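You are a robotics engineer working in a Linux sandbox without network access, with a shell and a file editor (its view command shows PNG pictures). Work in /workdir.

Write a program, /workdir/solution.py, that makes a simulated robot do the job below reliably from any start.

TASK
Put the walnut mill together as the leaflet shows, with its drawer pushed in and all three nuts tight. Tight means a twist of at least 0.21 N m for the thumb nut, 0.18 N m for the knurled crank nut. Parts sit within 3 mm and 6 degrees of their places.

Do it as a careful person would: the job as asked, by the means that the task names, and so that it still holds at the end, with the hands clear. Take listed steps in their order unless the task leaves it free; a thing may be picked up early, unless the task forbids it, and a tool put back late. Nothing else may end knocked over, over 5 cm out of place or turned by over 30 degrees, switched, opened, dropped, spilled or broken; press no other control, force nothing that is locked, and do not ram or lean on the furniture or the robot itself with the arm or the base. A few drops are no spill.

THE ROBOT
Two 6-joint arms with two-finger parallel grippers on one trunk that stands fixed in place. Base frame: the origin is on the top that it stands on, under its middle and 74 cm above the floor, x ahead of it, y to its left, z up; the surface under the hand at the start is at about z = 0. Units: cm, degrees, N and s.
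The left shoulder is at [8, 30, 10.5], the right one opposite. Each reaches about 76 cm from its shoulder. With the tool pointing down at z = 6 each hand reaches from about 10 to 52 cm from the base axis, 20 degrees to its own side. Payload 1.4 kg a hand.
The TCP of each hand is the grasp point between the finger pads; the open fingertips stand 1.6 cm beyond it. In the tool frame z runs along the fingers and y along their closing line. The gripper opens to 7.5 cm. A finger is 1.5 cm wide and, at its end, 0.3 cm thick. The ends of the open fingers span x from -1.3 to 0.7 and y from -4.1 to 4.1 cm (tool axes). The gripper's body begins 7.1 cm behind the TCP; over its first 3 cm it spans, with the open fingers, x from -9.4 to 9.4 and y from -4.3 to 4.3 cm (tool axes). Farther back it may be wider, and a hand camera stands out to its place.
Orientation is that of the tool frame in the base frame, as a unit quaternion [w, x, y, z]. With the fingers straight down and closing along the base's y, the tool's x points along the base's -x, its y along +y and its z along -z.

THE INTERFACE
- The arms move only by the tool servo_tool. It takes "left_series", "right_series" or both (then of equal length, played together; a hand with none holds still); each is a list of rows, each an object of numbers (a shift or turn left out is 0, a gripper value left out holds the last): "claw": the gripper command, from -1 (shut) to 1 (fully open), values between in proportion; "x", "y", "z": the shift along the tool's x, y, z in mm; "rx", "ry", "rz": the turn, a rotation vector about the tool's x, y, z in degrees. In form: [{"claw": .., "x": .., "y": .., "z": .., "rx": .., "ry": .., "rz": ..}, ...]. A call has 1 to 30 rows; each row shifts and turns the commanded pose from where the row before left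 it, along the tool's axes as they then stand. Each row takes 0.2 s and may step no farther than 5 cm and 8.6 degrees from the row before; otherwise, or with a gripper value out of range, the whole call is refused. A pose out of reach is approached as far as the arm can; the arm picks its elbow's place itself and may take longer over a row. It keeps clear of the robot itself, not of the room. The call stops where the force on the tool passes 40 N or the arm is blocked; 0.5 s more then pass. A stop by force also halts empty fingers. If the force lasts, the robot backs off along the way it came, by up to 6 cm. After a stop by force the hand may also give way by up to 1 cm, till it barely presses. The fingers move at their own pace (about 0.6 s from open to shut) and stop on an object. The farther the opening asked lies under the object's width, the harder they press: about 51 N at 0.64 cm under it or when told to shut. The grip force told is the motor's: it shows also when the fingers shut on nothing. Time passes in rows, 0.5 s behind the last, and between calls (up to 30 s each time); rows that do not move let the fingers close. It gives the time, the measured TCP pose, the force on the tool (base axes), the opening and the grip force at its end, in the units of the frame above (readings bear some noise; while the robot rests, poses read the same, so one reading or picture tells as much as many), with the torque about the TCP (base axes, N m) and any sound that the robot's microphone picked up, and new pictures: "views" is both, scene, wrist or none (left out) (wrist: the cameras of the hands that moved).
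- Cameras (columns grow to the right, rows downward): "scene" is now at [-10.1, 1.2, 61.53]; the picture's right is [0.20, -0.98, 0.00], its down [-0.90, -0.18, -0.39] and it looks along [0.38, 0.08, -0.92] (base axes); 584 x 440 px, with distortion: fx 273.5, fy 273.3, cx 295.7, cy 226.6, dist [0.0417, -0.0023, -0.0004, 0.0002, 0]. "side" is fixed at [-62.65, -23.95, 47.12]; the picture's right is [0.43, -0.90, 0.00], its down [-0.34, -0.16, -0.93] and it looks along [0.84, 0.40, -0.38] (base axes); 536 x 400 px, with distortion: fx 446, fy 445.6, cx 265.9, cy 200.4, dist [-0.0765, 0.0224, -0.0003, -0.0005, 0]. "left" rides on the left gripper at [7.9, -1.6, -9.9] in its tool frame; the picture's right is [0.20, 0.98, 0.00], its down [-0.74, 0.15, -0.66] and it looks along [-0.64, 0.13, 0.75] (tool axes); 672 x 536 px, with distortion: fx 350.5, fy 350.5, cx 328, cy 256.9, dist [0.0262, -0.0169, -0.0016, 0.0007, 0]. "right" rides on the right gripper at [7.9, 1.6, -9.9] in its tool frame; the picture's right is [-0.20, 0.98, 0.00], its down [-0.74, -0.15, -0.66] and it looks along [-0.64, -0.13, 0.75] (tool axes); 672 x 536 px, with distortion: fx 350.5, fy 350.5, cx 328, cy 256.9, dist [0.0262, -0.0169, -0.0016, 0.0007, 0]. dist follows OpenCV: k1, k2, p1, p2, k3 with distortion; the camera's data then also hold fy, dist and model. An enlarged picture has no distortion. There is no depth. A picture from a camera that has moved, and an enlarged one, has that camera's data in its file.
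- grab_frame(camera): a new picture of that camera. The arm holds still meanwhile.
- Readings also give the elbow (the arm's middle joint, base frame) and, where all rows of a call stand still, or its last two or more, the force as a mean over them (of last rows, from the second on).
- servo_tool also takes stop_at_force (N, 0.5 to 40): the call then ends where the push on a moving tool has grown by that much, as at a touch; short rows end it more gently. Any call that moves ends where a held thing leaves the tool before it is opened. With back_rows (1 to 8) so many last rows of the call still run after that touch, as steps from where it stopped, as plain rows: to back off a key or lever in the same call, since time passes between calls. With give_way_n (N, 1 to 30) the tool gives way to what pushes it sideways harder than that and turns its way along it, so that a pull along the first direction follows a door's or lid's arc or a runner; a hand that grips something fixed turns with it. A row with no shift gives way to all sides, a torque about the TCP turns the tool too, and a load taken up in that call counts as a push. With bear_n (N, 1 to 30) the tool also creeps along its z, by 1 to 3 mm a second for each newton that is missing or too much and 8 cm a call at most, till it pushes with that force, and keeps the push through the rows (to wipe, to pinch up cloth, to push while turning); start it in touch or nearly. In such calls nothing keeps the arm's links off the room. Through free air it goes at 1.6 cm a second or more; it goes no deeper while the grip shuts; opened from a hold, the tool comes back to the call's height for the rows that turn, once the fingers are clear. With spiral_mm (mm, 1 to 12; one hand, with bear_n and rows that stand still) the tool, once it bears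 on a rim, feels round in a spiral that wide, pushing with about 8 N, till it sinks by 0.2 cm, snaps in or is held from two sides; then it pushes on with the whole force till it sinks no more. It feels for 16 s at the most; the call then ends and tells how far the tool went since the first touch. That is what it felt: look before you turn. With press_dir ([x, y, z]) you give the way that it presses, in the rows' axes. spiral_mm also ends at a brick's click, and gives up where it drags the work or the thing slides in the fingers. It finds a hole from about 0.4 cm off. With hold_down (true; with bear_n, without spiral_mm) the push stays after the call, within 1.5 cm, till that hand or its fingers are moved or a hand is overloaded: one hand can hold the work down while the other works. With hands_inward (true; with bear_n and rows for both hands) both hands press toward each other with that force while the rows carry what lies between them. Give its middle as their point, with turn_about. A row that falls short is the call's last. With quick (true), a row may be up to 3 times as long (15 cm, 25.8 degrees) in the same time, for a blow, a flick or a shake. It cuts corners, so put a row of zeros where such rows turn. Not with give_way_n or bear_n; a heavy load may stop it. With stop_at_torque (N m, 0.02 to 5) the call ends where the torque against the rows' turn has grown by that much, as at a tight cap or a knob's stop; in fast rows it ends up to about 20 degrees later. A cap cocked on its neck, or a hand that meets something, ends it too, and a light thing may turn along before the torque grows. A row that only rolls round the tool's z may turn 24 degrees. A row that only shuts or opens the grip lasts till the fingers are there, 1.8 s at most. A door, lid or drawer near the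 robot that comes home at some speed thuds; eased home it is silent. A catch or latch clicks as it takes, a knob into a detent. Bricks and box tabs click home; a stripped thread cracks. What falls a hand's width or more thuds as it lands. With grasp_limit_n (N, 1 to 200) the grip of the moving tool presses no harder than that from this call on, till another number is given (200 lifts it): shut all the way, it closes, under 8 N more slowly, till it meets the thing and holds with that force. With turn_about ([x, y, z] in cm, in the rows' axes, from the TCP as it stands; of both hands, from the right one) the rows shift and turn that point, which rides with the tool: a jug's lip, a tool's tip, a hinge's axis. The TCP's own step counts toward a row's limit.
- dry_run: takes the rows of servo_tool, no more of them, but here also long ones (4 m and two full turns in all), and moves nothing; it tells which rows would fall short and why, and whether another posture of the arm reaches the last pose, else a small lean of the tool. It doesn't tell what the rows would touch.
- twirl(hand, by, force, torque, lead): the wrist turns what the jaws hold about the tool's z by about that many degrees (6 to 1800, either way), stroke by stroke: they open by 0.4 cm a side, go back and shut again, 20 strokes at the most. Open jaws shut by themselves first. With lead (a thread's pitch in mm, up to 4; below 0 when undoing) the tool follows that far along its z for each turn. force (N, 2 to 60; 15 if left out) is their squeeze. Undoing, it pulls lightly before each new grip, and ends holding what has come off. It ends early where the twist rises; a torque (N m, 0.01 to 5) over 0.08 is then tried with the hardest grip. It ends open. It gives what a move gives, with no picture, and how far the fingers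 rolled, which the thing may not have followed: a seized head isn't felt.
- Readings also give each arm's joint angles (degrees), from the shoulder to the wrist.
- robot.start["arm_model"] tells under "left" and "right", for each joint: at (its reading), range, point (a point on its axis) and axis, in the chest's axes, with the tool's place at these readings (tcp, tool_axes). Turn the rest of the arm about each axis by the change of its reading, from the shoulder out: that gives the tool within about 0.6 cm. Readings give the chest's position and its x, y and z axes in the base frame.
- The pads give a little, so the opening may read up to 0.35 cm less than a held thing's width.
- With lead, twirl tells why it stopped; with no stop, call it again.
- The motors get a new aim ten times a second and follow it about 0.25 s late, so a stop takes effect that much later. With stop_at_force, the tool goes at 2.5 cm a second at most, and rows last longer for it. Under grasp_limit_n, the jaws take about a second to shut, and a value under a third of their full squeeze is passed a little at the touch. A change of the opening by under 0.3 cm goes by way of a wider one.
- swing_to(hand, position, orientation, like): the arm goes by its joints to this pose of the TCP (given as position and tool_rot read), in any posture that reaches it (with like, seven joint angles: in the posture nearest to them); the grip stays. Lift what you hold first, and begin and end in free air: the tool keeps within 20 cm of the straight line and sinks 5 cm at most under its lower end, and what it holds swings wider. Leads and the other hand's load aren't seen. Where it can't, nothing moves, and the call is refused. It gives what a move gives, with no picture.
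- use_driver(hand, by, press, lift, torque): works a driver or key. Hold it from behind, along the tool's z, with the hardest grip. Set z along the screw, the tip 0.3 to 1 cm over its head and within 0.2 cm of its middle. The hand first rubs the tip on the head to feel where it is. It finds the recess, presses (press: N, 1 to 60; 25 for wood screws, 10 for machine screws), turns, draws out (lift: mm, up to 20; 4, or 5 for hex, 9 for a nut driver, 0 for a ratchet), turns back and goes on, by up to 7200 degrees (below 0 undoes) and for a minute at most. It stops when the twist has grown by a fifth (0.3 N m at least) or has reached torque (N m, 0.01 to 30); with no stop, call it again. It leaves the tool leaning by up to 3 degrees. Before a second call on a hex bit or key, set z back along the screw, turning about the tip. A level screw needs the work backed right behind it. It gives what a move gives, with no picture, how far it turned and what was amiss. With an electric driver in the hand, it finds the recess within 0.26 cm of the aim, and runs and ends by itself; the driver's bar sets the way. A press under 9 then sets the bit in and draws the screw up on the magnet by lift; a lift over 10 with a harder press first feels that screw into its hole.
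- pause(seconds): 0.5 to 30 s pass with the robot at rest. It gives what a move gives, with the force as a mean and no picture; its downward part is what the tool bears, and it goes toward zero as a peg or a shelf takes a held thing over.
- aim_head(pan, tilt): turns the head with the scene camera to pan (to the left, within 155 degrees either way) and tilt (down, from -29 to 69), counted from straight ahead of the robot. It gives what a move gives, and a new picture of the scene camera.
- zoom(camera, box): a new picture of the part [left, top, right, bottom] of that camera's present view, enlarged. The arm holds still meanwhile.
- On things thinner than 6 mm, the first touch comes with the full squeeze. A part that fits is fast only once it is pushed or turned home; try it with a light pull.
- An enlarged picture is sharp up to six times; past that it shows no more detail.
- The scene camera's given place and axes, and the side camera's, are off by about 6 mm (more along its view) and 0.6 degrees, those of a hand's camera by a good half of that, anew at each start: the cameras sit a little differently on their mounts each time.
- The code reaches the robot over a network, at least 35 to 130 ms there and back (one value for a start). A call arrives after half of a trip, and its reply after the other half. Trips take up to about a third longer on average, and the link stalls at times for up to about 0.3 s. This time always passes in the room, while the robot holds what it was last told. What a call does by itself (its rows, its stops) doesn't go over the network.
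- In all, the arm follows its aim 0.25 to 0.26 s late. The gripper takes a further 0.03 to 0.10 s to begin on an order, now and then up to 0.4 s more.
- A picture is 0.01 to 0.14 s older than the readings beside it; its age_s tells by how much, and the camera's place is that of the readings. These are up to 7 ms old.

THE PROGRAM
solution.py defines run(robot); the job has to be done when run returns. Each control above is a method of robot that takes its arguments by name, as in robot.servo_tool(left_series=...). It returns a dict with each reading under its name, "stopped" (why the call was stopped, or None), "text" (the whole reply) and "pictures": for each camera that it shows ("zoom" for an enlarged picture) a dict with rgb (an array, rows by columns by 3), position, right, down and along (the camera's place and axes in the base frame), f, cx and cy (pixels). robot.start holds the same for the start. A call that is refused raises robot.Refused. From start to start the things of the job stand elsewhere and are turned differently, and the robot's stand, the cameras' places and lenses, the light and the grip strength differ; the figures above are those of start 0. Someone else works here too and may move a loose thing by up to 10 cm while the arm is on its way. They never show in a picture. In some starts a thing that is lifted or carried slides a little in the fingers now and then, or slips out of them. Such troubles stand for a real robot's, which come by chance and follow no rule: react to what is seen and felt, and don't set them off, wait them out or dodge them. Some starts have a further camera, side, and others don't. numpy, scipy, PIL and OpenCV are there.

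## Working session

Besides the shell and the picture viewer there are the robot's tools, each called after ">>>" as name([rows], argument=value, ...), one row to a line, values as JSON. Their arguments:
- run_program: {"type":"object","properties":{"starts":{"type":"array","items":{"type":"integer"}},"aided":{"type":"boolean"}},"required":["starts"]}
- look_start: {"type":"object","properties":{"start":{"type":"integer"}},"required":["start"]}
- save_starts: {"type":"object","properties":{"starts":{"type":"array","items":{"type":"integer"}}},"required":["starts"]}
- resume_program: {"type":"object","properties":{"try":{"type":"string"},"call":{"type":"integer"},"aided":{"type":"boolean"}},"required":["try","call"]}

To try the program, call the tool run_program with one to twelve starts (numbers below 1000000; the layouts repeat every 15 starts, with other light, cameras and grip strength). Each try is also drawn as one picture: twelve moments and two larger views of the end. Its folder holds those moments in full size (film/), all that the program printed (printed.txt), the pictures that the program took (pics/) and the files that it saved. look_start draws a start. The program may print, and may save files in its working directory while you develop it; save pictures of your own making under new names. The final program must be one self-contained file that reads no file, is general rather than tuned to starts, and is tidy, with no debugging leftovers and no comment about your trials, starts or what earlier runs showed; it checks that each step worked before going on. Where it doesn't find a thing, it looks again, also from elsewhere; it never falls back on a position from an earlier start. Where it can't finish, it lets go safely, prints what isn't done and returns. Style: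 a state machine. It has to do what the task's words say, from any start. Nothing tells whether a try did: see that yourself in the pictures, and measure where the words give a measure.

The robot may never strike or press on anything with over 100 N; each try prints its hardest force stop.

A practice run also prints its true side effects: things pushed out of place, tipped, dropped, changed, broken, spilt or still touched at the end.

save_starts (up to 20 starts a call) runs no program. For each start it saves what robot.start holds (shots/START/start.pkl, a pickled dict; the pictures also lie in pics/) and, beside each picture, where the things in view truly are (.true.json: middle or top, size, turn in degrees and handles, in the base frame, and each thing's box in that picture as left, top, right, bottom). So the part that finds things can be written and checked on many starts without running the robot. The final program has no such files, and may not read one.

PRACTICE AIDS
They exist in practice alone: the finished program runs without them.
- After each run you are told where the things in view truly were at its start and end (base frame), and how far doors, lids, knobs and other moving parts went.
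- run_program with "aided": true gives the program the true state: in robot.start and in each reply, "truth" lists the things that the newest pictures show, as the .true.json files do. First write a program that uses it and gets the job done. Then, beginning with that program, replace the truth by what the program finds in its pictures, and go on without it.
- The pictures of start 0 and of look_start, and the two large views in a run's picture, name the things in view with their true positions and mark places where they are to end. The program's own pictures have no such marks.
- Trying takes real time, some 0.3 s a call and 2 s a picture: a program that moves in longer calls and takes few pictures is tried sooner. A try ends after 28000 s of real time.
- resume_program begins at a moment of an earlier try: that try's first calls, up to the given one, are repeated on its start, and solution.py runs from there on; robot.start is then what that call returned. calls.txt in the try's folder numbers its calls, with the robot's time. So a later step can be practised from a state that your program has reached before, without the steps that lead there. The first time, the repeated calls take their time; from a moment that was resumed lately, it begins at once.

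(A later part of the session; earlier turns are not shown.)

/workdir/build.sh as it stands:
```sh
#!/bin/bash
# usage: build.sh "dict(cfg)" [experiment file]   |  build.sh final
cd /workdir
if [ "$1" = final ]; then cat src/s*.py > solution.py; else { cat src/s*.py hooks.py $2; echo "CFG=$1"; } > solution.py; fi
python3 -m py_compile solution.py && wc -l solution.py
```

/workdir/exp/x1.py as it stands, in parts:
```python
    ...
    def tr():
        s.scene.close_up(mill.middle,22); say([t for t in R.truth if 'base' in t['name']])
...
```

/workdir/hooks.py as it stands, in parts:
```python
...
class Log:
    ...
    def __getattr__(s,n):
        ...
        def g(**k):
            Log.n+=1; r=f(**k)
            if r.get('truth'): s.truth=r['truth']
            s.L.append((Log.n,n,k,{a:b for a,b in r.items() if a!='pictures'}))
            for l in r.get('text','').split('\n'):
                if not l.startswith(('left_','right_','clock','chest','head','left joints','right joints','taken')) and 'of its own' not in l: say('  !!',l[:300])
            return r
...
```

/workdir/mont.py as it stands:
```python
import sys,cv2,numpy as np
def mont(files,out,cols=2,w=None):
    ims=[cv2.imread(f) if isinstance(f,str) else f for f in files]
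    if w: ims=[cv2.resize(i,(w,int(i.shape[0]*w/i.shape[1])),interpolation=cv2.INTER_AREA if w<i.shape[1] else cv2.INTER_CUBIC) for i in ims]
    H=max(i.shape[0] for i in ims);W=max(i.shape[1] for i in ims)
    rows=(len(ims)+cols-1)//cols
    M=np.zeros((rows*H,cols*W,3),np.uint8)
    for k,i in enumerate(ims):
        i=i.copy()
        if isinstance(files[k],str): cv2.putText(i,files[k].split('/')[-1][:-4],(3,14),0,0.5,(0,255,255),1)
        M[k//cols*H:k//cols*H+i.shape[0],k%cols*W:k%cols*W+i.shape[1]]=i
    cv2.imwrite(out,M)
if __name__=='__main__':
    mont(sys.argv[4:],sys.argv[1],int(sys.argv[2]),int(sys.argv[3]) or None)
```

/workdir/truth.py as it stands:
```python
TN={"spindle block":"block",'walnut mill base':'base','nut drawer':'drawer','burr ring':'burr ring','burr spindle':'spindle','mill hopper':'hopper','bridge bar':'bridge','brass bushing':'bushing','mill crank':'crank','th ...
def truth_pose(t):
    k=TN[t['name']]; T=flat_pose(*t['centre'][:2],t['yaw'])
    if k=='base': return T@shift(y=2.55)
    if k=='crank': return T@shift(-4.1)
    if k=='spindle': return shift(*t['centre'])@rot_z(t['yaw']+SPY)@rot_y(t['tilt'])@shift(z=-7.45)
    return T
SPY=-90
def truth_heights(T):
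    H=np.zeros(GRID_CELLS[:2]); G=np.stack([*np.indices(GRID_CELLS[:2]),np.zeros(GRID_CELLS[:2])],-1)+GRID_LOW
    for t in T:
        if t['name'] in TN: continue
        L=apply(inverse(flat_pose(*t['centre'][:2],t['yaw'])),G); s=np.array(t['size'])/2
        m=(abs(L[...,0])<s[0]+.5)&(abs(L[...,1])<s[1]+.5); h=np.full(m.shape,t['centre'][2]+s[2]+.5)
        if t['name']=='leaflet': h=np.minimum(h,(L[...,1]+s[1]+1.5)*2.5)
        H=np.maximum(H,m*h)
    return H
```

```bash
cd /workdir && sed -n '9,200p' runs/013_start6/trace.txt | cut -c1-210 | sed "s/'name': 'walnut mill base', //; s/'size.*'yaw'/yaw/; s/, 'box.*//"; sed -n '6,20p' runs/013_start14/trace.txt | cut -c1-300
```

```text
14   move<travel l 12 pad [32.8  26.26 22.23] lag [-0.05  0.29  0.04] w 3.5 F [ 0.  -0.8  1.9] Tz 0.08 
16   LOOK True base=0.78 0.7/0.8 dhand [-0.55  0.14 -0.67] dlocal [-0.03 -0.    0.    0.    0.    0.13] true-est [-0.01 -0.12 -0.03] tilt 0/0.0
17   move<reach l 6 pad [33.92 25.17 18.24] lag [-0.1  -0.22  0.01] w 3.5 F [0.5 0.5 1.4] Tz -0.04 
19   LOOK True base=0.79 0.7/0.8 dhand [0.21 0.16 0.07] dlocal [-0.01  0.    0.    0.    0.    0.06] true-est [-0.01 -0.13 -0.03] tilt 0/0.0
20   move<reach l 3 pad [34.47 25.02 16.38] lag [-0.05 -0.11 -0.12] w 3.5 F [1.1 0.9 0.6] Tz -0.02 
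21   move<settle l 1 pad [34.55 25.13 16.43] lag [ 0.04  0.02 -0.04] w 3.5 F [1.1 0.3 1.3] Tz -0.05 
21 [ -4.57 -18.41 113.15  52.31  12.73  19.02]
22   move<travel r 23 pad [33.06 11.86 22.36] lag [ 0.26 -0.21  0.36] w 3.5 F [5.  3.8 3.4] Tz 0.04 
24   LOOK True base=0.79 0.7/0.8 dhand [-0.32  0.51  0.57] dlocal [-0.02 -0.    0.    0.    0.   -0.05] true-est [-0.01 -0.15 -0.03] tilt 0/0.0
25   move<reach r 6 pad [33.1  13.76 18.32] lag [ 0.09 -0.    0.17] w 3.5 F [-3.3 -4.7 -2.1] Tz 0.04 
27   LOOK True base=0.80 0.7/0.9 dhand [-0.07 -0.11 -0.14] dlocal [ 0.01 -0.01  0.    0.    0.   -0.04] true-est [-0.   -0.15 -0.03] tilt 0/0.0
28   move<reach r 3 pad [33.07 14.41 16.47] lag [-0.03 -0.07 -0.03] w 3.5 F [ 0.  -0.6  1.7] Tz 0.02 
28 [ 53.5   26.22  69.91  42.95 -20.07 -21.21]
30 [{'centre': [31.3, 20.0, 9.4], yaw: -98.0, 'tilt': 0, 'foot_top_z': [0.0, 18.8]}]
31 left pad [34.58 25.22 16.49] lag [ 0.11  0.06 -1.55] rot 2.0993587424448577 0.77 [1.8, -0.6, -10.6]
31 right pad [33.19 14.37 16.28] lag [ 0.08 -0.11 -1.68] rot 2.057040352629575 0.77 [-2.6, -3.0, -5.8]
32 [{'centre': [31.3, 20.0, 9.4], yaw: -97.0, 'tilt': 0, 'foot_top_z': [0.0, 18.8]}]
33 left pad [33.9  25.31 16.58] lag [-0.55  0.17 -1.51] rot 3.549543057178072 0.77 [4.7, -2.3, -11.7]
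33 right pad [32.98 14.38 16.35] lag [-0.13 -0.09 -1.62] rot 2.2799745559439684 0.77 [-2.3, -0.2, -7.8]
34 [{'centre': [30.8, 20.0, 9.4], yaw: -95.0, 'tilt': 0, 'foot_top_z': [0.0, 18.8]}]
35 left pad [32.81 25.52 16.76] lag [-1.62  0.41 -1.38] rot 4.7235417069881 0.77 [0.2, -1.5, -19.5]
35 right pad [32.46 14.73 19.45] lag [-0.62  0.25  1.43] rot 1.3495904454088032 0.7 [0.1, 1.2, -1.2]
36 [{'centre': [29.8, 20.2, 9.5], yaw: -93.0, 'tilt': 1, 'foot_top_z': [0.0, 19.0]}]
37 left pad [33.05 25.71 16.96] lag [-1.38  0.59 -1.16] rot 4.278582609857313 0.77 [-2.9, -2.8, -22.9]
37 right pad [32.69 14.82 19.4 ] lag [-0.39  0.35  1.38] rot 2.326301122437932 0.7 [0.4, 3.1, 0.9]
38 [{'centre': [30.0, 20.3, 9.6], yaw: -93.0, 'tilt': 1, 'foot_top_z': [0.0, 19.2]}]
39 left pad [33.72 24.15 17.85] lag [-0.18  1.23 -0.14] rot 3.45667649260458 0.79 [1.6, 0.7, -16.0]
39 right pad [32.2  13.57 19.44] lag [1.55 0.88 1.37] rot 4.320568901758051 0.7 [3.5, 4.5, 4.0]
40 [{'centre': [30.3, 19.9, 10.0], yaw: -97.0, 'tilt': 5, 'foot_top_z': [0.0, 20.0]}]
41 left pad [33.74 21.36 18.11] lag [0.45 0.79 0.15] rot 3.475332967958954 0.79 [-4.7, 0.8, -23.9]
41 right pad [30.05 11.31 19.48] lag [1.75 0.28 1.41] rot 4.565329007220622 0.7 [7.6, 8.4, 6.1]
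42 [{'centre': [29.6, 18.1, 10.1], yaw: -109.0, 'tilt': 6, 'foot_top_z': [-0.1, 20.3]}]
43 left pad [32.98 18.78 18.33] lag [0.38 0.74 0.39] rot 3.6747270826508336 0.84 [-9.3, 0.0, -27.8]
43 right pad [27.29  9.57 19.45] lag [1.29 0.05 1.39] rot 4.113354354468364 0.7 [7.9, 6.9, 8.1]
44 [{'centre': [28.2, 16.5, 10.2], yaw: -121.0, 'tilt': 7, 'foot_top_z': [-0.1, 20.5]}]
45 left pad [32.28 15.8  18.38] lag [0.49 0.41 0.43] rot 2.7733052565713954 0.86 [-6.1, 1.6, -21.4]
45 right pad [24.77  8.01 19.54] lag [ 0.95 -0.14  1.5 ] rot 3.1894342356052334 0.72 [7.8, 2.0, 5.8]
46 [{'centre': [27.0, 14.8, 10.3], yaw: -134.0, 'tilt': 7, 'foot_top_z': [-0.1, 20.8]}]
47 left pad [33.2  15.22 18.41] lag [ 1.32 -0.16  2.57] rot 5.398153550399569 0.82 [-4.3, 4.2, -10.8]
47 right pad [24.54  8.59 19.27] lag [0.76 0.45 3.18] rot 6.34549553932423 0.72 [10.2, 0.1, 13.3]
48 [{'centre': [28.0, 15.0, 10.2], yaw: -142.0, 'tilt': 8, 'foot_top_z': [-0.1, 20.6]}]
49 left pad [33.18 15.17 18.23] lag [ 1.3  -0.21  2.4 ] rot 5.455360165255258 0.79 [0.0, 10.2, -0.3]
49 right pad [24.6   8.58 18.94] lag [0.81 0.45 2.86] rot 6.471720507704171 0.72 [7.6, -3.1, 17.5]
50 [{'centre': [28.0, 15.0, 10.2], yaw: -142.0, 'tilt': 7, 'foot_top_z': [-0.1, 20.5]}]
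51   !! stops so far: 1
51   !! stopped in row 6 (right hand): the arm was blocked; the commanded pose is now the measured one
51 left pad [33.37 16.05 17.83] lag [0. 0. 0.] rot 0.0 0.77 [2.0, 1.1, 1.7]
51 right pad [25.42  9.13 19.63] lag [0. 0. 0.] rot 0.0 0.72 [0.4, -0.6, -0.5]
52 [{'centre': [28.1, 15.3, 10.0], yaw: -140.0, 'tilt': 5, 'foot_top_z': [-0.1, 20.1]}]
53   !! stops so far: 1
54 [{'centre': [28.8, 15.9, 9.4], yaw: -140.0, 'tilt': 0, 'foot_top_z': [0.0, 18.8]}]
55   !! stops so far: 1
55   open<let_go l 1 pad [33.77 15.88 17.99] lag [ 0.38 -0.17  0.19] w 3.48 F [2.6 0.9 0.6] Tz 0.0 
56   !! stops so far: 1
56   move<let_go l 7 pad [32.35 16.76 23.65] lag [-0.08 -0.7   0.05] w 3.46 F [-1.3  1.3 -1.3] Tz 0.01 
57   !! stops so far: 1
57   open<let_go r 1 pad [25.18  8.91 19.1 ] lag [-0.25 -0.23 -0.51] w 3.5 F [ 1.1 -0.4  0.2] Tz -0.07 
58   !! stops so far: 1
58   move<let_go r 7 pad [22.7   6.8  22.87] lag [-0.4  -0.28 -1.5 ] w 3.5 F [ 0.5 -0.6 -0.4] Tz 0.06 
59 [{'centre': [28.8, 15.9, 9.4], yaw: -140.0, 'tilt': 0, 'foot_top_z': [0.0, 18.8]}]
59 goal [27.81 11.76  0.  ] -137.69256891015527
11   move<travel r 16 pad [ 30.68 -38.92  31.79] lag [0.09 0.03 0.01] w 4.01 F [0.9 0.8 1.2] Tz -0.03 
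13   LOOK True base=0.85 0.9/0.8 dhand [0. 0. 0.] dlocal [ 0.01 -0.    0.    0.    0.   -0.56] true-est [ 0.02 -0.02 -0.03] tilt 0/0.0
13 costs [np.float64(inf), np.float64(0.32249165623886655)]
14   !! left hand out of reach, approached as far as the arm can: row 29 (row 29: joint 4, 6 at its end (1 is at the shoulder); short by 1.1 cm and 4.0 degrees)
14   move<travel l 40 pad [36.04 18.77 27.45] lag [0. 0. 0.] w 3.5 F [-1.2  0.2 -1.2] Tz 0.02 
14 Traceback (most recent call last):
  File "solution.py", line 1798, in run
    if 'experiment' in G: experiment(JOB,R)
                          ~~~~~~~~~~^^^^^^^
  File "solution.py", line 1821, in experiment
    for arm,g in G_.items(): s.reach(arm,mill,g,3.5); say(arm.posture)
                             ~~~~~~~^^^^^^^^^^^^^^^^
  File "solution.py", line 1527, in reach
    self.travel(arm, before(STAND_OFF), opening)
    ~~~~~~~~~~~^^^^^^^^^^^^^^^^^^^^^^^^^^^^^^^^^
```

View /workdir/runs/013_start6/film.png

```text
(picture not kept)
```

```bash
cd /workdir && sed -i "s/'right joints','taken'))/'right joints','taken','stops so far'))/" hooks.py && ./build.sh "dict(truth=1,first=1,until='s.done==6 and name==\"insert\"')"
```

```text
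1807 solution.py
```

>>> run_program(starts=[3,7,11,8], aided=true)

```text
start 3: the program ran to its end; ended at 330 s after 298 calls; force stops 0; side effects: mill nut is still touched; picture: runs/014_start3/film.png
truly, at the start (base frame, cm): walnut mill base middle [34.8, 4.0, 9.4], turned 128.0 degrees; nut drawer middle [52.6, 46.2, 2.3], turned -70.0 degrees; burr ring middle [44.8, 30.8, 1.0], turned 67.0 degrees; burr spindle middle [22.1, 20.7, 1.2], turned 120.0 degrees; mill hopper middle [66.4, 17.9, 2.7], turned -32.0 degrees; bridge bar middle [12.7, -13.4, 0.5], turned -14.0 degrees; brass bushing middle [65.0, 40.0, 1.1], turned 149.0 degrees; mill crank middle [-6.1, -9.6, 2.2], turned -27.0 degrees; thumb nut middle [28.9, -25.7, 0.7], turned -150.0 degrees; thumb nut middle [13.9, 9.9, 0.7], turned 34.0 degrees; knurled crank nut middle [44.4, 17.9, 0.7], turned -1.0 degrees; spindle block middle [26.5, -9.5, 1.5], turned -135.0 degrees; bag of walnuts middle [17.0, -42.4, 9.5], turned -147.0 degrees; leaflet middle [53.8, -10.3, 13.3], turned -131.0 degrees; cinnamon tin middle [82.7, 23.3, 6.4], turned -124.0 degrees
truly, at the end (base frame, cm): walnut mill base middle [34.8, 4.0, 9.4], turned 128.0 degrees; nut drawer middle [52.6, 46.2, 2.3], turned -70.0 degrees; burr ring middle [32.9, 2.4, 10.8], turned -52.0 degrees; burr spindle middle [32.9, 2.4, 14.1], turned 95.0 degrees; mill hopper middle [33.0, 2.4, 13.3], turned 0.0 degrees; bridge bar middle [32.9, 2.4, 16.5], turned -52.0 degrees; brass bushing middle [32.9, 2.3, 17.2], turned 80.0 degrees; mill crank middle [-6.1, -9.6, 2.2], turned -27.0 degrees; thumb nut middle [28.9, -25.7, 0.7], turned -150.0 degrees; thumb nut middle [13.8, 10.0, 5.3], turned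 33.0 degrees; knurled crank nut middle [44.4, 17.9, 0.7], turned -1.0 degrees; spindle block middle [26.5, -9.5, 1.5], turned -135.0 degrees; bag of walnuts middle [17.0, -42.4, 9.5], turned -147.0 degrees; leaflet middle [53.8, -10.3, 13.3], turned -131.0 degrees
until 6 516

start 7: the program ran to its end; ended at 228 s after 201 calls; force stops 0; side effects: mill base is still touched; mill spindle is still touched; picture: runs/014_start7/film.png
truly, at the start (base frame, cm): walnut mill base middle [41.8, 8.0, 9.4], turned 150.0 degrees; nut drawer middle [43.7, 35.6, 2.3], turned -153.0 degrees; burr ring middle [26.3, 25.6, 1.0], turned 71.0 degrees; burr spindle middle [24.8, 14.9, 1.2], turned 127.0 degrees; mill hopper middle [64.3, 29.5, 2.7], turned 124.0 degrees; bridge bar middle [36.6, -27.3, 0.5], turned 169.0 degrees; brass bushing middle [37.0, 25.5, 1.1], turned -28.0 degrees; mill crank middle [13.8, -5.0, 2.2], turned 54.0 degrees; thumb nut middle [16.3, 5.8, 0.7], turned 120.0 degrees; thumb nut middle [6.6, -14.4, 0.7], turned 100.0 degrees; knurled crank nut middle [17.2, 22.9, 0.7], turned -54.0 degrees; bag of walnuts middle [20.5, -38.9, 9.5], turned -147.0 degrees; spindle block middle [30.1, -6.0, 1.5], turned -135.0 degrees; leaflet middle [60.4, -5.5, 13.3], turned -138.0 degrees; tea tin middle [2.5, -59.8, 5.8], turned -124.0 degrees
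truly, at the end (base frame, cm): walnut mill base middle [41.8, 8.1, 9.4], turned 149.0 degrees; nut drawer middle [43.7, 35.6, 2.3], turned -153.0 degrees; burr ring middle [40.5, 5.9, 10.8], turned -31.0 degrees; burr spindle middle [40.4, 5.7, 16.3], turned 62.0 degrees; mill hopper middle [64.3, 29.5, 2.7], turned 124.0 degrees; bridge bar middle [36.6, -27.3, 0.5], turned 169.0 degrees; brass bushing middle [37.0, 25.5, 1.1], turned -28.0 degrees; mill crank middle [13.8, -5.0, 2.2], turned 54.0 degrees; thumb nut middle [16.3, 5.8, 0.7], turned 120.0 degrees; thumb nut middle [6.6, -14.4, 0.7], turned 100.0 degrees; knurled crank nut middle [17.2, 22.9, 0.7], turned -54.0 degrees; spindle block middle [30.1, -6.0, 1.5], turned -135.0 degrees; leaflet middle [60.4, -5.5, 13.3], turned -138.0 degrees; bag of walnuts middle [20.5, -38.9, 9.5], turned -147.0 degrees
            ~~~~~^^
  File "solution.py", line 1684, in insert
    self.pass_gate(arm, lambda: self.above_seat(height, self.part(guide)), play, step.mouth)
    ~~~~~~~~~~~~~~^^^^^^^^^^^^^^^^^^^^^^^^^^^^^^^^^^^^^^^^^^^^^^^^^^^^^^^^^^^^^^^^^^^^^^^^^^
  File "solution.py", line 1581, in pass_gate
    raise Setback(f"the {part.kind.name} does not go on")
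<run_path>.Setback: the spindle does not go on

start 11: the program ran to its end; ended at 95 s after 66 calls; force stops 0; side effects: none; picture: runs/014_start11/film.png
truly, at the start (base frame, cm): walnut mill base middle [18.8, -11.2, 9.4], turned -86.0 degrees; nut drawer middle [17.6, 11.4, 2.3], turned 85.0 degrees; burr ring middle [43.6, 6.5, 1.0], turned 74.0 degrees; burr spindle middle [19.9, -28.7, 1.2], turned 51.0 degrees; mill hopper middle [34.1, 20.0, 2.7], turned -101.0 degrees; bridge bar middle [44.3, -38.4, 0.5], turned 96.0 degrees; brass bushing middle [32.4, 37.6, 1.1], turned -22.0 degrees; mill crank middle [30.2, -33.0, 2.2], turned -80.0 degrees; thumb nut middle [40.5, -3.3, 0.7], turned -21.0 degrees; thumb nut middle [42.6, -14.0, 0.7], turned -55.0 degrees; knurled crank nut middle [36.6, -15.9, 0.7], turned 4.0 degrees; spindle block middle [40.5, -23.0, 1.5], turned -90.0 degrees; cinnamon tin middle [57.0, 40.0, 6.4], turned -79.0 degrees; bag of walnuts middle [57.0, -53.0, 9.5], turned -102.0 degrees; leaflet middle [61.8, -5.3, 13.3], turned -87.0 degrees
truly, at the end (base frame, cm): walnut mill base middle [18.8, -11.2, 9.4], turned -86.0 degrees; nut drawer middle [17.6, 11.4, 2.3], turned 85.0 degrees; burr ring middle [21.3, -11.0, 10.8], turned 94.0 degrees; burr spindle middle [19.9, -28.7, 1.2], turned 51.0 degrees; mill hopper middle [34.1, 20.0, 2.7], turned -101.0 degrees; bridge bar middle [44.3, -38.4, 0.5], turned 96.0 degrees; brass bushing middle [32.4, 37.6, 1.1], turned -22.0 degrees; mill crank middle [30.2, -33.0, 2.2], turned -80.0 degrees; thumb nut middle [40.5, -3.3, 0.7], turned -21.0 degrees; thumb nut middle [42.6, -14.0, 0.7], turned -55.0 degrees; knurled crank nut middle [36.6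, -15.9, 0.7], turned 4.0 degrees; spindle block middle [40.5, -23.0, 1.5], turned -90.0 degrees; cinnamon tin middle [57.0, 40.0, 6.4], turned -79.0 degrees; bag of walnuts middle [57.0, -53.0, 9.5], turned -102.0 degrees
rt, carry.grip, carry.opening)
    ~~~~~~~~~~^^^^^^^^^^^^^^^^^^^^^^^^^^^^^^^^^^^^^^^^^^^^^^^^^^
  File "solution.py", line 1527, in reach
    self.travel(arm, before(STAND_OFF), opening)
    ~~~~~~~~~~~^^^^^^^^^^^^^^^^^^^^^^^^^^^^^^^^^
  File "solution.py", line 1508, in travel
    raise Setback(f"the {arm.side} arm was stopped on its way")
<run_path>.Setback: the right arm was stopped on its way

start 8: the program ran to its end; ended at 188 s after 173 calls; force stops 0; side effects: mill burr is still touched; picture: runs/014_start8/film.png
truly, at the start (base frame, cm): walnut mill base middle [16.1, 13.7, 9.4], turned -86.0 degrees; nut drawer middle [24.2, 34.9, 2.3], turned 132.0 degrees; burr ring middle [6.6, 53.3, 1.0], turned 113.0 degrees; burr spindle middle [43.7, 22.1, 1.2], turned 36.0 degrees; mill hopper middle [46.1, 55.3, 2.7], turned 89.0 degrees; bridge bar middle [38.8, -7.3, 0.5], turned -95.0 degrees; brass bushing middle [40.5, 40.2, 1.1], turned -121.0 degrees; mill crank middle [13.5, -8.4, 2.2], turned 102.0 degrees; thumb nut middle [31.6, 23.3, 0.7], turned 91.0 degrees; thumb nut middle [47.2, 11.8, 0.7], turned -80.0 degrees; knurled crank nut middle [53.5, -2.7, 0.7], turned 84.0 degrees; bag of walnuts middle [57.0, -23.0, 9.5], turned -102.0 degrees; leaflet middle [62.2, 21.7, 13.3], turned -91.0 degrees; spindle block middle [40.5, 7.0, 1.5], turned -90.0 degrees; tea tin middle [59.0, -50.5, 5.8], turned -79.0 degrees; walnut baklava middle [36.4, -58.1, 1.7], turned -60.0 degrees
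truly, at the end (base frame, cm): walnut mill base middle [16.1, 13.7, 9.4], turned -86.0 degrees; nut drawer middle [24.2, 34.9, 2.3], turned 132.0 degrees; burr ring middle [18.6, 13.7, 11.7], turned -94.0 degrees; burr spindle middle [43.7, 22.1, 1.2], turned 36.0 degrees; mill hopper middle [46.1, 55.3, 2.7], turned 89.0 degrees; bridge bar middle [38.8, -7.3, 0.5], turned -95.0 degrees; brass bushing middle [40.5, 40.2, 1.1], turned -121.0 degrees; mill crank middle [13.5, -8.4, 2.2], turned 102.0 degrees; thumb nut middle [31.6, 23.3, 0.7], turned 91.0 degrees; thumb nut middle [47.2, 11.8, 0.7], turned -80.0 degrees; knurled crank nut middle [53.5, -2.7, 0.7], turned 84.0 degrees; spindle block middle [40.5, 7.0, 1.5], turned -90.0 degrees; bag of walnuts middle [57.0, -23.0, 9.5], turned -102.0 degrees; leaflet middle [62.2, 21.7, 13.3], turned -91.0 degrees
          ~~~~~^^
  File "solution.py", line 1684, in insert
    self.pass_gate(arm, lambda: self.above_seat(height, self.part(guide)), play, step.mouth)
    ~~~~~~~~~~~~~~^^^^^^^^^^^^^^^^^^^^^^^^^^^^^^^^^^^^^^^^^^^^^^^^^^^^^^^^^^^^^^^^^^^^^^^^^^
  File "solution.py", line 1581, in pass_gate
    raise Setback(f"the {part.kind.name} does not go on")
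<run_path>.Setback: the burr ring does not go on
```

```bash
cd /workdir; cat > tr.sh <<'E'
#!/bin/bash
# tr.sh run start pattern [from] [to]
awk -v a=${4:-0} -v b=${5:-99999} '($1+0>=a && $1+0<=b)' /workdir/runs/$(printf %03d $((10#$1)))_start$2/trace.txt | grep -E "${3:-.}" | sed -E 's/ +/ /g; s/\[ /[/g; s/ \]/]/g; s/([ [-])0\./\1./g' | cut -c1-${W:-200}
E
chmod +x tr.sh; echo 3; ./tr.sh 14 3 'STATE (fetch)|press<|!!' | sed -E 's/ pad \[[^]]*\]//; s/ w .* off/ off/'; echo 11; ./tr.sh 14 11 'STATE (fetch)|press<|!!|travel' | sed -E 's/ w .* off/ off/' | tail -8
```

```text
3
13 STATE fetch burr ring t=23 cpu=3 burr ring left cost 5.4 final True w 5.2 q [1. 26. 94. 54. -14. -66.] -> [-46. 20. 81. 65. 2. 6.]
45 press<pass_gate l 6 lag [.05 .02 .49] off [.05 .02 .75] rot [-.11 -.14 -.02]
46 press<pass_gate l 4 lag [.05 .07 .3] off [.06 .06 1.4] rot [-.18 -.26 .04]
50 press<pass_gate l 6 lag [.01 -. .14] off [-.02 -.02 .39] rot [.14 .11 -.04]
51 press<insert l 4 lag [-.03 -.03 .65] off [-.02 -.04 .05] rot [-.28 -.22 -.]
57 STATE fetch spindle t=97 cpu=11 spindle left cost 6.9 final True w 1.2 q [-6. 17. 121. 64. 15. -32.] -> [-68. 3. 112. 32. -66. -55.]
83 press<pass_gate l 9 lag [.06 -.04 .05] off [.09 -.03 4.72] rot [.12 -.16 .37]
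92 press<pass_gate l 5 lag [-.06 -.08 .15] off [-.12 -.07 1.6] rot [-.06 .04 -.42]
102 press<pass_gate l 6 lag [.07 .02 .43] off [.05 -.01 1.09] rot [-.14 .07 .06]
103 press<pass_gate l 5 lag [.07 -.01 .22] off [.05 . .23] rot [.12 .09 .09]
104 press<insert l 3 lag [.06 -.02 .66] off [.07 -.01 .07] rot [.14 -.07 .08]
109 STATE fetch hopper t=186 cpu=17 hopper left cost 2.3 final True w .3 q [-9. 44. 71. 20. 25. 23.] -> [-62. 3. 102. 37. -36. -38.]
141 press<pass_gate l 6 lag [.06 -.03 -.27] off [.05 .05 10.14] rot [.73 .3 -.06]
156 press<pass_gate l 7 lag [-.04 .06 .2] off [-.08 .07 .87] rot [.24 -.11 -.06]
157 press<pass_gate l 5 lag [.07 -.07 .21] off [.06 -.07 .21] rot [.08 -.37 -.03]
158 press<insert l 3 lag [.19 .05 .88] off [.16 -.01 .25] rot [-.45 -.69 .22]
164 STATE fetch bridge t=275 cpu=24 bridge left cost 5.3 final True w 3.0 q [-86. 35. 83. 54. -24. -70.] -> [-45. 11. 81. 63. 3. 6.]
189 press<pass_gate l 6 lag [.01 .01 .08] off [.03 -.01 5.02] rot [-.35 -.24 -.01]
198 press<pass_gate l 7 lag [-.03 -.09 -.06] off [. -.1 3.29] rot [-.02 .08 .03]
207 press<pass_gate l 6 lag [.04 .03 -.17] off [.04 .04 2.09] rot [.29 .08 -.01]
208 press<insert l 12 lag [.01 -.04 .74] off [. -.06 .13] rot [-.64 -.77 -.1]
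214 STATE fetch bushing t=373 cpu=32 bushing left cost 1.9 final True w 2.6 q [8. 56. 49. 41. -6. -9.] -> [-44. 1. 93. 51. 4. 6.]
244 press<pass_gate l 7 lag [-.1 -.08 -.06] off [-.1 -.09 4.89] rot [.1 .38 -.32]
256 press<pass_gate l 6 lag [-.01 -.07 .01] off [.01 -.09 3.35] rot [.08 -.12 -.05]
266 press<pass_gate l 5 lag [.06 -.05 .08] off [.07 -.07 2.74] rot [.31 .26 -.07]
276 press<pass_gate l 6 lag [.07 .05 .06] off [.12 .01 .51] rot [.22 .06 .05]
277 press<insert l 5 lag [.12 .06 .92] off [.2 -.02 .31] rot [-.64 -.84 .12]
283 STATE fetch thumb nut t=489 cpu=46 thumb nut left cost 1.5 final True w 2.96 q [-80. -21. 148. 35. -24. -50.] -> [-44. -5. 97. 58. 4. 7.]
11
55 press<pass_gate r 6 pad [20.09 -9.38 12.08] lag [-.02 .05 .27] off [-.06 .04 .5] rot [.28 .42 .16]
56 press<pass_gate r 5 pad [20.1 -9.31 11.68] lag [-.01 .11 .52] off [-.04 .11 .09] rot [.47 .32 .1]
57 press<insert r 1 pad [20.09 -9.3 11.66] lag [-.05 .1 .7] off [-.05 .12 .07] rot [.47 .32 .1]
63 STATE fetch spindle t=114 cpu=17 spindle right cost 11.3 final True w 1.2 pad [. . 9.] q [-16. 8. 130. 63. -9. 23.] -> [87. -54. 153. 20. 59. 26.]
64 move<travel l 22 pad [31.03 38.86 31.7] lag [.44 -.1 -.11] w 7.49 F [-.2 .8 -1.7] Tz -.03 
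66 move<travel r 31 pad [22.35 -29.99 7.01] lag [.42 .69 .3] w 3.74 F [-.1 .6 .] Tz -.03 
 self.travel(arm, before(STAND_OFF), opening)
 File "solution.py", line 1508, in travel
```

```bash
cd /workdir && echo 7; ./tr.sh 14 7 'STATE (fetch)|press<|!!|LOOK' 26 135 | sed -E 's/ pad \[[^]]*\]//; s/ w .* off/ off/'; echo 8; ./tr.sh 14 8 'STATE (fetch)|press<|!!|LOOK' 10 90| sed -E 's/ pad \[[^]]*\]//; s/ w .* off/ off/'
```

```text
7
27 LOOK True burr ri=0.84 base=0.95 .8/0.8 dhand [.01 .03 .01] dlocal [.02 -.03 -.05 -.04 -.26 -.61] true-est [.09 -.13 -.09] tilt 1/0.7
31 LOOK True base=0.73 .7 dhand [-1.36 .31 2.13] dlocal [. -.01 . . . -.04] true-est [-.14 .04 -.03] tilt 0/0.0
36 LOOK True burr ri=0.82 base=0.73 .8/0.8/0.8/0.8 dhand [-.15 .1 -.49] dlocal [-.03 . .04 -.25 .58 -.17] true-est [-.08 .06 -.05] tilt 2/1.8
40 LOOK True burr ri=0.81 base=0.68 .8/0.8/0.8 dhand [.01 -. -.1] dlocal [-.02 -. .02 -.12 .11 .1] true-est [-.11 .12 -.01] tilt 1/0.8
46 press<pass_gate l 6 lag [.02 . .24] off [.03 . .49] rot [.02 -.3 .01]
47 press<pass_gate l 5 lag [.03 -.03 .39] off [.04 -.03 -.01] rot [.02 -.3 .01]
48 press<insert l 1 lag [.03 -.04 .6] off [.06 -.04 -.01] rot [-.21 -.72 -.02]
54 LOOK True burr ri=0.85 base=0.72 .9/0.7/0.8/0.9 dhand [-.02 -.08 .] dlocal [-.07 -.02 .05 -.01 .49 -.59] true-est [-.09 .05 -.04] tilt 0/0.3
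54 STATE fetch spindle t=92 cpu=11 spindle left cost 6.8 final True w 1.2 q [-22. 7. 124. 53. 6. -61.] -> [-38. -7. 153. -56. -8. -.]
59 LOOK True spindle=0.62 base=0.83 .6/0.6/0.6 dhand [.04 .06 -.03] dlocal [-.02 . -. -.1 -.17 .37] true-est [.03 -.03 .1] tilt 96/97.1
62 LOOK True spindle=0.64 base=0.74 .6/0.7 dhand [.02 .09 -.03] dlocal [-. . -.01 -.08 -.05 .28] true-est [.04 -.03 .09] tilt 96/97.1
70 LOOK True spindle=0.70 base=0.83 .7/0.7 dhand [.09 -.06 -.05] dlocal [-. -.02 .02 .16 -.04 .95] true-est [-.04 -.08 .01] tilt 96/96.6
74 LOOK True base=0.83 .8 dhand [.55 .34 -.27] dlocal [-. -.01 . . . .03] true-est [-.19 -.01 -.03] tilt 0/0.0
78 LOOK True spindle=0.70 base=0.86 .7/0.8/0.5 dhand [-.3 .15 .55] dlocal [-.08 -.03 -.03 -.23 -.37 3.37] true-est [-.14 .06 -.16] tilt 1/0.7
79 press<pass_gate l 11 lag [.06 .05 .01] off [.04 .02 4.66] rot [-.15 .07 .2]
83 LOOK True spindle=0.73 base=0.80 .8/0.8/0.5 dhand [.03 -.09 -.04] dlocal [-. -.01 -.01 -.07 -.13 1.38] true-est [-.18 .04 -.13] tilt 0/0.3
87 LOOK True spindle=0.74 base=0.76 .8/0.8/0.5 dhand [-.01 -.09 .06] dlocal [-.02 .03 -.01 .14 -.21 1.02] true-est [-.21 .08 -.09] tilt 0/0.2
91 press<pass_gate l 5 lag [-.05 -.03 .32] off [-.02 -.11 1.77] rot [-.29 -.21 -.05]
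92 press<pass_gate l 5 lag [.04 -.11 1.07] off [.29 -.35 1.86] rot [-1.15 -1.55 -.16]
93 press<pass_gate l 6 lag [-.03 -.02 -.48] off [-.05 -.04 1.81] rot [.06 .09 .06]
99 press<pass_gate l 9 lag [.31 -.2 .62] off [.47 -.39 2.06] rot [-.86 -.99 .13]
100 press<pass_gate l 4 lag [.18 -.1 -.14] off [.23 -.2 2.15] rot [-.39 -.3 .06]
104 press<pass_gate l 5 lag [.14 -.05 .53] off [.24 -.18 1.97] rot [-.5 -.62 .06]
105 press<pass_gate l 4 lag [-.03 -.06 -.27] off [-.08 -.06 2.03] rot [.21 .25 -.04]
109 press<pass_gate l 6 lag [.07 -.05 .74] off [.2 -.17 2.19] rot [-.48 -.8 -.38]
110 press<pass_gate l 4 lag [-.02 .01 -.13] off [-. -.03 2.16] rot [-. -.11 -.29]
111 press<pass_gate l 6 lag [.06 -.07 .67] off [.18 -.19 2.12] rot [-.46 -.73 -.4]
112 press<pass_gate l 4 lag [-.01 -.01 -.19] off [.01 -.05 2.1] rot [-.04 -.18 -.63]
116 LOOK True spindle=0.70 base=0.76 .8/0.7/0.4 dhand [-.01 -.14 -.03] dlocal [-.11 .01 . .05 .62 .25] true-est [-.16 .06 -.13] tilt 1/1.0
122 press<pass_gate l 7 lag [.02 -.17 .66] off [.13 -.28 2.11] rot [-.46 -.69 -.38]
123 press<pass_gate l 4 lag [-.02 -.11 -.22] off [-.05 -.13 2.08] rot [.06 .15 -.44]
129 press<pass_gate l 5 lag [.02 -.06 .73] off [.17 -.2 2.18] rot [-.62 -.88 -.12]
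130 press<pass_gate l 4 lag [-.11 .03 -.06] off [-.09 -.01 2.24] rot [-.04 -.14 -.08]
133 press<pass_gate l 5 lag [.05 -.07 .84] off [.22 -.21 2.29] rot [-.65 -.98 .22]
134 press<pass_gate l 4 lag [.06 -.01 -.06] off [.06 -.04 2.24] rot [.01 -.02 .44]
135 press<pass_gate l 6 lag [.19 -.06 .87] off [.36 -.21 2.32] rot [-.65 -.99 .43]
8
13 LOOK True base=0.78 .8/0.8 dhand [. . .] dlocal [-.01 -.08 . . . -.59] true-est [.05 -.04 -.03] tilt 0/0.0
13 STATE fetch burr ring t=22 cpu=3 burr ring left cost 6.2 final True w 5.2 q [88. -10. 135. 41. -6. -24.] -> [-51. -19. 120. 68. 9. 35.]
17 LOOK True burr ri=0.66 .6/0.7/0.6 dhand [.84 -.41 -.28] dlocal [.3 -.01 . . . -.86] true-est [.11 -.28 .] tilt 0/0.0
20 LOOK True burr ri=0.69 .6/0.7 dhand [.07 .13 -.08] dlocal [. -.01 . . . .02] true-est [.1 -.29 .] tilt 0/0.0
27 LOOK True burr ri=0.81 .9/0.7 dhand [-.05 .07 .04] dlocal [.01 -. -.05 .26 -.24 .6] true-est [.09 -.34 -.06] tilt 1/0.9
31 LOOK True base=0.78 .8 dhand [1.43 -2.08 -2.48] dlocal [-.03 -.07 . . . .17] true-est [.09 . -.03] tilt 0/0.0
35 LOOK True burr ri=0.59 base=0.72 .4/0.7/0.5 dhand [.66 .85 -.12] dlocal [-.15 .02 -.18 -.35 -.34 -.08] true-est [.08 .03 -.09] tilt 1/0.9
41 press<pass_gate l 6 lag [.1 -.01 .67] off [.11 -.04 .91] rot [-.81 -.7 -.02]
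42 press<pass_gate l 4 lag [. .14 -.07] off [.01 .13 1.03] rot [-.33 -.2 .01]
46 press<pass_gate l 5 lag [.05 -.06 .65] off [.05 -.06 .89] rot [-.32 -.38 -.16]
47 press<pass_gate l 4 lag [. .03 .05] off [.01 .03 1.15] rot [-.15 -.21 -.1]
53 press<pass_gate l 5 lag [.04 -.04 .64] off [.02 -.04 .88] rot [-.57 -.46 -.11]
54 press<pass_gate l 4 lag [-.04 .08 .01] off [-.06 .1 1.1] rot [-.4 -.26 .12]
59 press<pass_gate l 6 lag [.07 -.04 .61] off [.04 .01 .86] rot [-.09 -.08 .25]
60 press<pass_gate l 4 lag [.01 .02 -.14] off [-.01 .07 .96] rot [-.01 . .24]
66 press<pass_gate l 6 lag [-.04 .01 .62] off [-.11 .03 .87] rot [-.24 -.48 -.29]
67 press<pass_gate l 4 lag [-.08 .01 -.21] off [-.14 .05 .89] rot [.26 -.12 -.16]
71 LOOK True burr ri=0.64 base=0.58 .3/0.7/0.6 dhand [.1 .04 .02] dlocal [. -. -.03 .09 .1 .17] true-est [.03 -.01 -.08] tilt 0/0.6
76 press<pass_gate l 6 lag [-.03 .02 .62] off [-.03 .12 .87] rot [-.23 -.41 -.18]
77 press<pass_gate l 4 lag [-.08 .13 -.06] off [-.07 .23 1.03] rot [-.01 -.15 -.04]
82 press<pass_gate l 6 lag [.01 -.1 .65] off [-.06 -.2 .89] rot [-.83 -.48 .11]
83 press<pass_gate l 4 lag [-.05 -.09 -.09] off [-.13 -.18 1.] rot [-.43 -.09 -.01]
87 press<pass_gate l 6 lag [.02 .05 .6] off [-.07 -.01 .86] rot [-.3 .09 .19]
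88 press<pass_gate l 4 lag [.07 .09 -.12] off [-.02 .03 .98] rot [-.08 .18 .27]
```

```bash
cd /workdir && python3 mont.py /tmp/m.jpg 1 0 runs/014_start8/look/0035.jpg runs/014_start8/look/0071.jpg runs/014_start7/look/0087.jpg; ls runs/014_start3/look | tr '\n' ' ' | sed 's/[0-9]*.pkl//g'; ./tr.sh 14 3 LOOK 100 | cut -c1-170
```

```text
0013.jpg  0017.jpg  0020.jpg  0027.jpg  0030.jpg  0035.jpg  0039.jpg  0057.jpg  0062.jpg  0065.jpg  0070.jpg  0074.jpg  0078.jpg  0082.jpg  0087.jpg  0091.jpg  0096.jpg  0109.jpg  0115.jpg  0118.jpg  0128.jpg  0131.jpg  0136.jpg  0140.jpg  0146.jpg  0150.jpg  0164.jpg  0169.jpg  0172.jpg  0177.jpg  0180.jpg  0184.jpg  0188.jpg  0193.jpg  0197.jpg  0202.jpg  0214.jpg  0220.jpg  0223.jpg  0231.jpg  0234.jpg  0239.jpg  0243.jpg  0249.jpg  0253.jpg  0260.jpg  0271.jpg  0275.jpg  0283.jpg  0288.jpg  0291.jpg  0298.jpg  109 LOOK True spindle=0.78 base=0.78 .0/0.7/0.8 dhand [.09 .2 -.08] dlocal [-.03 .03 .01 -.03 .13 -1.46] true-est [.01 -.01 -.03] tilt 0/0.1
115 LOOK True hopper=0.83 .7/0.9/0.8 dhand [.2 .2 .15] dlocal [.01 .01 . . . .05] true-est [-.22 -.03 .] tilt 0/0.0
118 LOOK True hopper=0.84 .8/0.9 dhand [.04 .31 -.01] dlocal [-. -.01 . . . -.18] true-est [-.22 -.03 .] tilt 0/0.0
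128 LOOK True hopper=0.82 .8/0.8 dhand [-.12 -.13 -.17] dlocal [-.39 -.11 -.07 -.98 1.65 1.68] true-est [-.32 -.04 .07] tilt 2/4.0
131 LOOK True base=0.80 .8 dhand [-.24 -.04 -.07] dlocal [-.01 -.01 . . . -.05] true-est [-.05 .03 -.03] tilt 0/0.0
136 LOOK True hopper=0.83 base=0.77 .9/0.7/0.9/0.9 dhand [.03 -.25 .02] dlocal [-.05 -.02 .11 .3 -1.89 -1.13] true-est [-.05 .04 -.13] tilt 2/2.0
140 LOOK True hopper=0.87 base=0.78 .9/0.8/0.9 dhand [-.02 -.02 -.02] dlocal [-.01 -. . . -.09 -.15] true-est [-.02 -.01 -.09] tilt 0/0.4
146 LOOK True hopper=0.90 base=0.67 .9/0.9/0.9/0.9 dhand [-.07 .03 .16] dlocal [. -.02 -. -.09 -.03 .15] true-est [-.02 -.02 -.11] tilt 1/0.5
150 LOOK True hopper=0.89 base=0.66 .9/0.9/0.9 dhand [.08 .03 -.01] dlocal [-.02 -. .01 -.06 .04 .1] true-est [.06 .01 -.07] tilt 0/0.5
164 LOOK True hopper=0.85 base=0.74 .9/0.8/0.8/0.9 dhand [. .05 .02] dlocal [-.04 -.06 -.18 .3 .75 1.77] true-est [.06 .06 -.06] tilt 0/0.2
169 LOOK True bridge=0.93 base=0.75 .9/0.9/0.9 dhand [-.17 -.24 .08] dlocal [-.07 -.09 . . . .41] true-est [.13 .17 .] tilt 0/0.0
172 LOOK True bridge=0.93 base=0.60 .9/0.9 dhand [-.21 -.09 -.02] dlocal [. -.01 . . . -.02] true-est [.13 .18 .] tilt 0/0.0
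177 LOOK True bridge=0.92 base=0.75 .8/1.0 dhand [-.07 .03 -.02] dlocal [-.04 -.03 . -1.34 -.01 -.13] true-est [.21 .18 -.05] tilt 2/1.1
180 LOOK True base=0.73 .7 dhand [-.05 .12 .08] dlocal [.01 -. . . . .14] true-est [. -.03 -.03] tilt 0/0.0
184 LOOK True bridge=0.93 base=0.70 .9/0.9/1.0 dhand [.09 . -.02] dlocal [-.01 . .01 .64 .03 -.16] true-est [.04 -.02 -.1] tilt 1/0.9
188 LOOK True bridge=0.90 base=0.72 .9/0.9/0.9 dhand [.03 .05 .01] dlocal [. -. -.01 .12 -.22 -.06] true-est [.09 -.07 -.11] tilt 1/0.8
193 LOOK True bridge=0.92 base=0.67 .9/0.9/0.9 dhand [-.08 -.1 .02] dlocal [.01 . .01 -.01 .11 .04] true-est [-. .01 -.08] tilt 0/0.1
197 LOOK True bridge=0.92 base=0.73 .9/0.9/0.9 dhand [-.03 -.02 -.01] dlocal [. . -. .01 .02 -.01] true-est [-.02 -.01 -.16] tilt 0/0.2
202 LOOK True bridge=0.91 base=0.77 .9/0.9/0.9 dhand [.05 .01 -.03] dlocal [-.02 . .02 -.05 .01 .06] true-est [-.01 -.02 -.09] tilt 0/0.2
214 LOOK True bridge=0.83 base=0.72 .8/0.7/1.0/0.8 dhand [.09 -.01 .02] dlocal [.01 .05 -.04 .2 .8 -.01] true-est [-. -. -.09] tilt 0/0.4
220 LOOK True bushing=0.85 .2/0.8/0.9 dhand [-.13 -.07 .05] dlocal [.01 -.04 . . . -.] true-est [-.07 -.05 .05] tilt 0/0.0
223 LOOK True bushing=0.83 .8/0.8 dhand [.08 -.18 -.13] dlocal [.05 -.04 . . . -.01] true-est [-.05 -.11 .05] tilt 0/0.0
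231 LOOK True bushing=0.65 .6/0.6 dhand [-.07 .05 -.05] dlocal [-.05 -.09 .32 -.8 .89 .01] true-est [-.14 -.17 -.06] tilt 0/1.3
234 LOOK True base=0.72 .7 dhand [-.33 -.47 .13] dlocal [-. .01 . . . -.1] true-est [-.04 .01 -.03] tilt 0/0.0
239 LOOK True bushing=0.74 base=0.73 .7/0.6/0.6/0.9 dhand [.12 .04 .03] dlocal [.01 .04 .03 .09 .26 -.] true-est [.01 .01 -.12] tilt 1/0.3
243 LOOK True bushing=0.70 base=0.75 .8/0.6/0.7 dhand [.01 .01 -.01] dlocal [.02 -.01 . -. -.04 .] true-est [-.04 .02 -.08] tilt 1/0.2
249 LOOK True bushing=0.72 base=0.70 .7/0.6/0.6/0.8 dhand [. . .01] dlocal [-.02 .01 -.01 -.01 .1 .] true-est [-.07 .02 -.08] tilt 2/0.4
253 LOOK True bushing=0.72 base=0.64 .7/0.6/0.7 dhand [-.03 .01 -.01] dlocal [.01 -. .01 -.04 -.08 .] true-est [. -.04 -.11] tilt 1/0.3
260 LOOK True bushing=0.74 base=0.68 .8/0.7/0.7 dhand [-.02 -.07 .01] dlocal [. . -. -.01 -.05 -.] true-est [-.04 .01 -.06] tilt 1/0.2
271 LOOK True bushing=0.77 base=0.74 .8/0.8/0.7/0.8 dhand [-.02 . -.] dlocal [-. .01 -. .02 .05 -.] true-est [.03 .04 -.07] tilt 1/0.1
275 LOOK True bushing=0.71 base=0.73 .7/0.7/0.7 dhand [.02 .01 .01] dlocal [.01 -.01 . -.15 -.13 -.] true-est [. -.04 .] tilt 1/0.2
283 LOOK True bushing=0.81 base=0.74 .8/0.7/0.8/0.8 dhand [-.04 -.08 .03] dlocal [-.12 .11 -.17 .05 -.11 .02] true-est [.01 -.02 .01] tilt 0/1.0
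288 LOOK True thumb n=0.75 base=0.69 .0/0.8/0.6 dhand [-.08 .02 .13] dlocal [.02 -. . . . .02] true-est [.09 -. .] tilt 0/0.0
291 LOOK True thumb n=0.83 base=0.70 .0/0.8 dhand [-.09 -.04 .01] dlocal [.02 -.02 . . . -.] true-est [.06 . .] tilt 0/0.0
298 LOOK True thumb n=0.79 base=0.54 .0/0.8 dhand [-.06 . -.05] dlocal [-. -.08 -.07 -.02 -.08 -.02] true-est [.1 . .01] tilt 1/1.3
```

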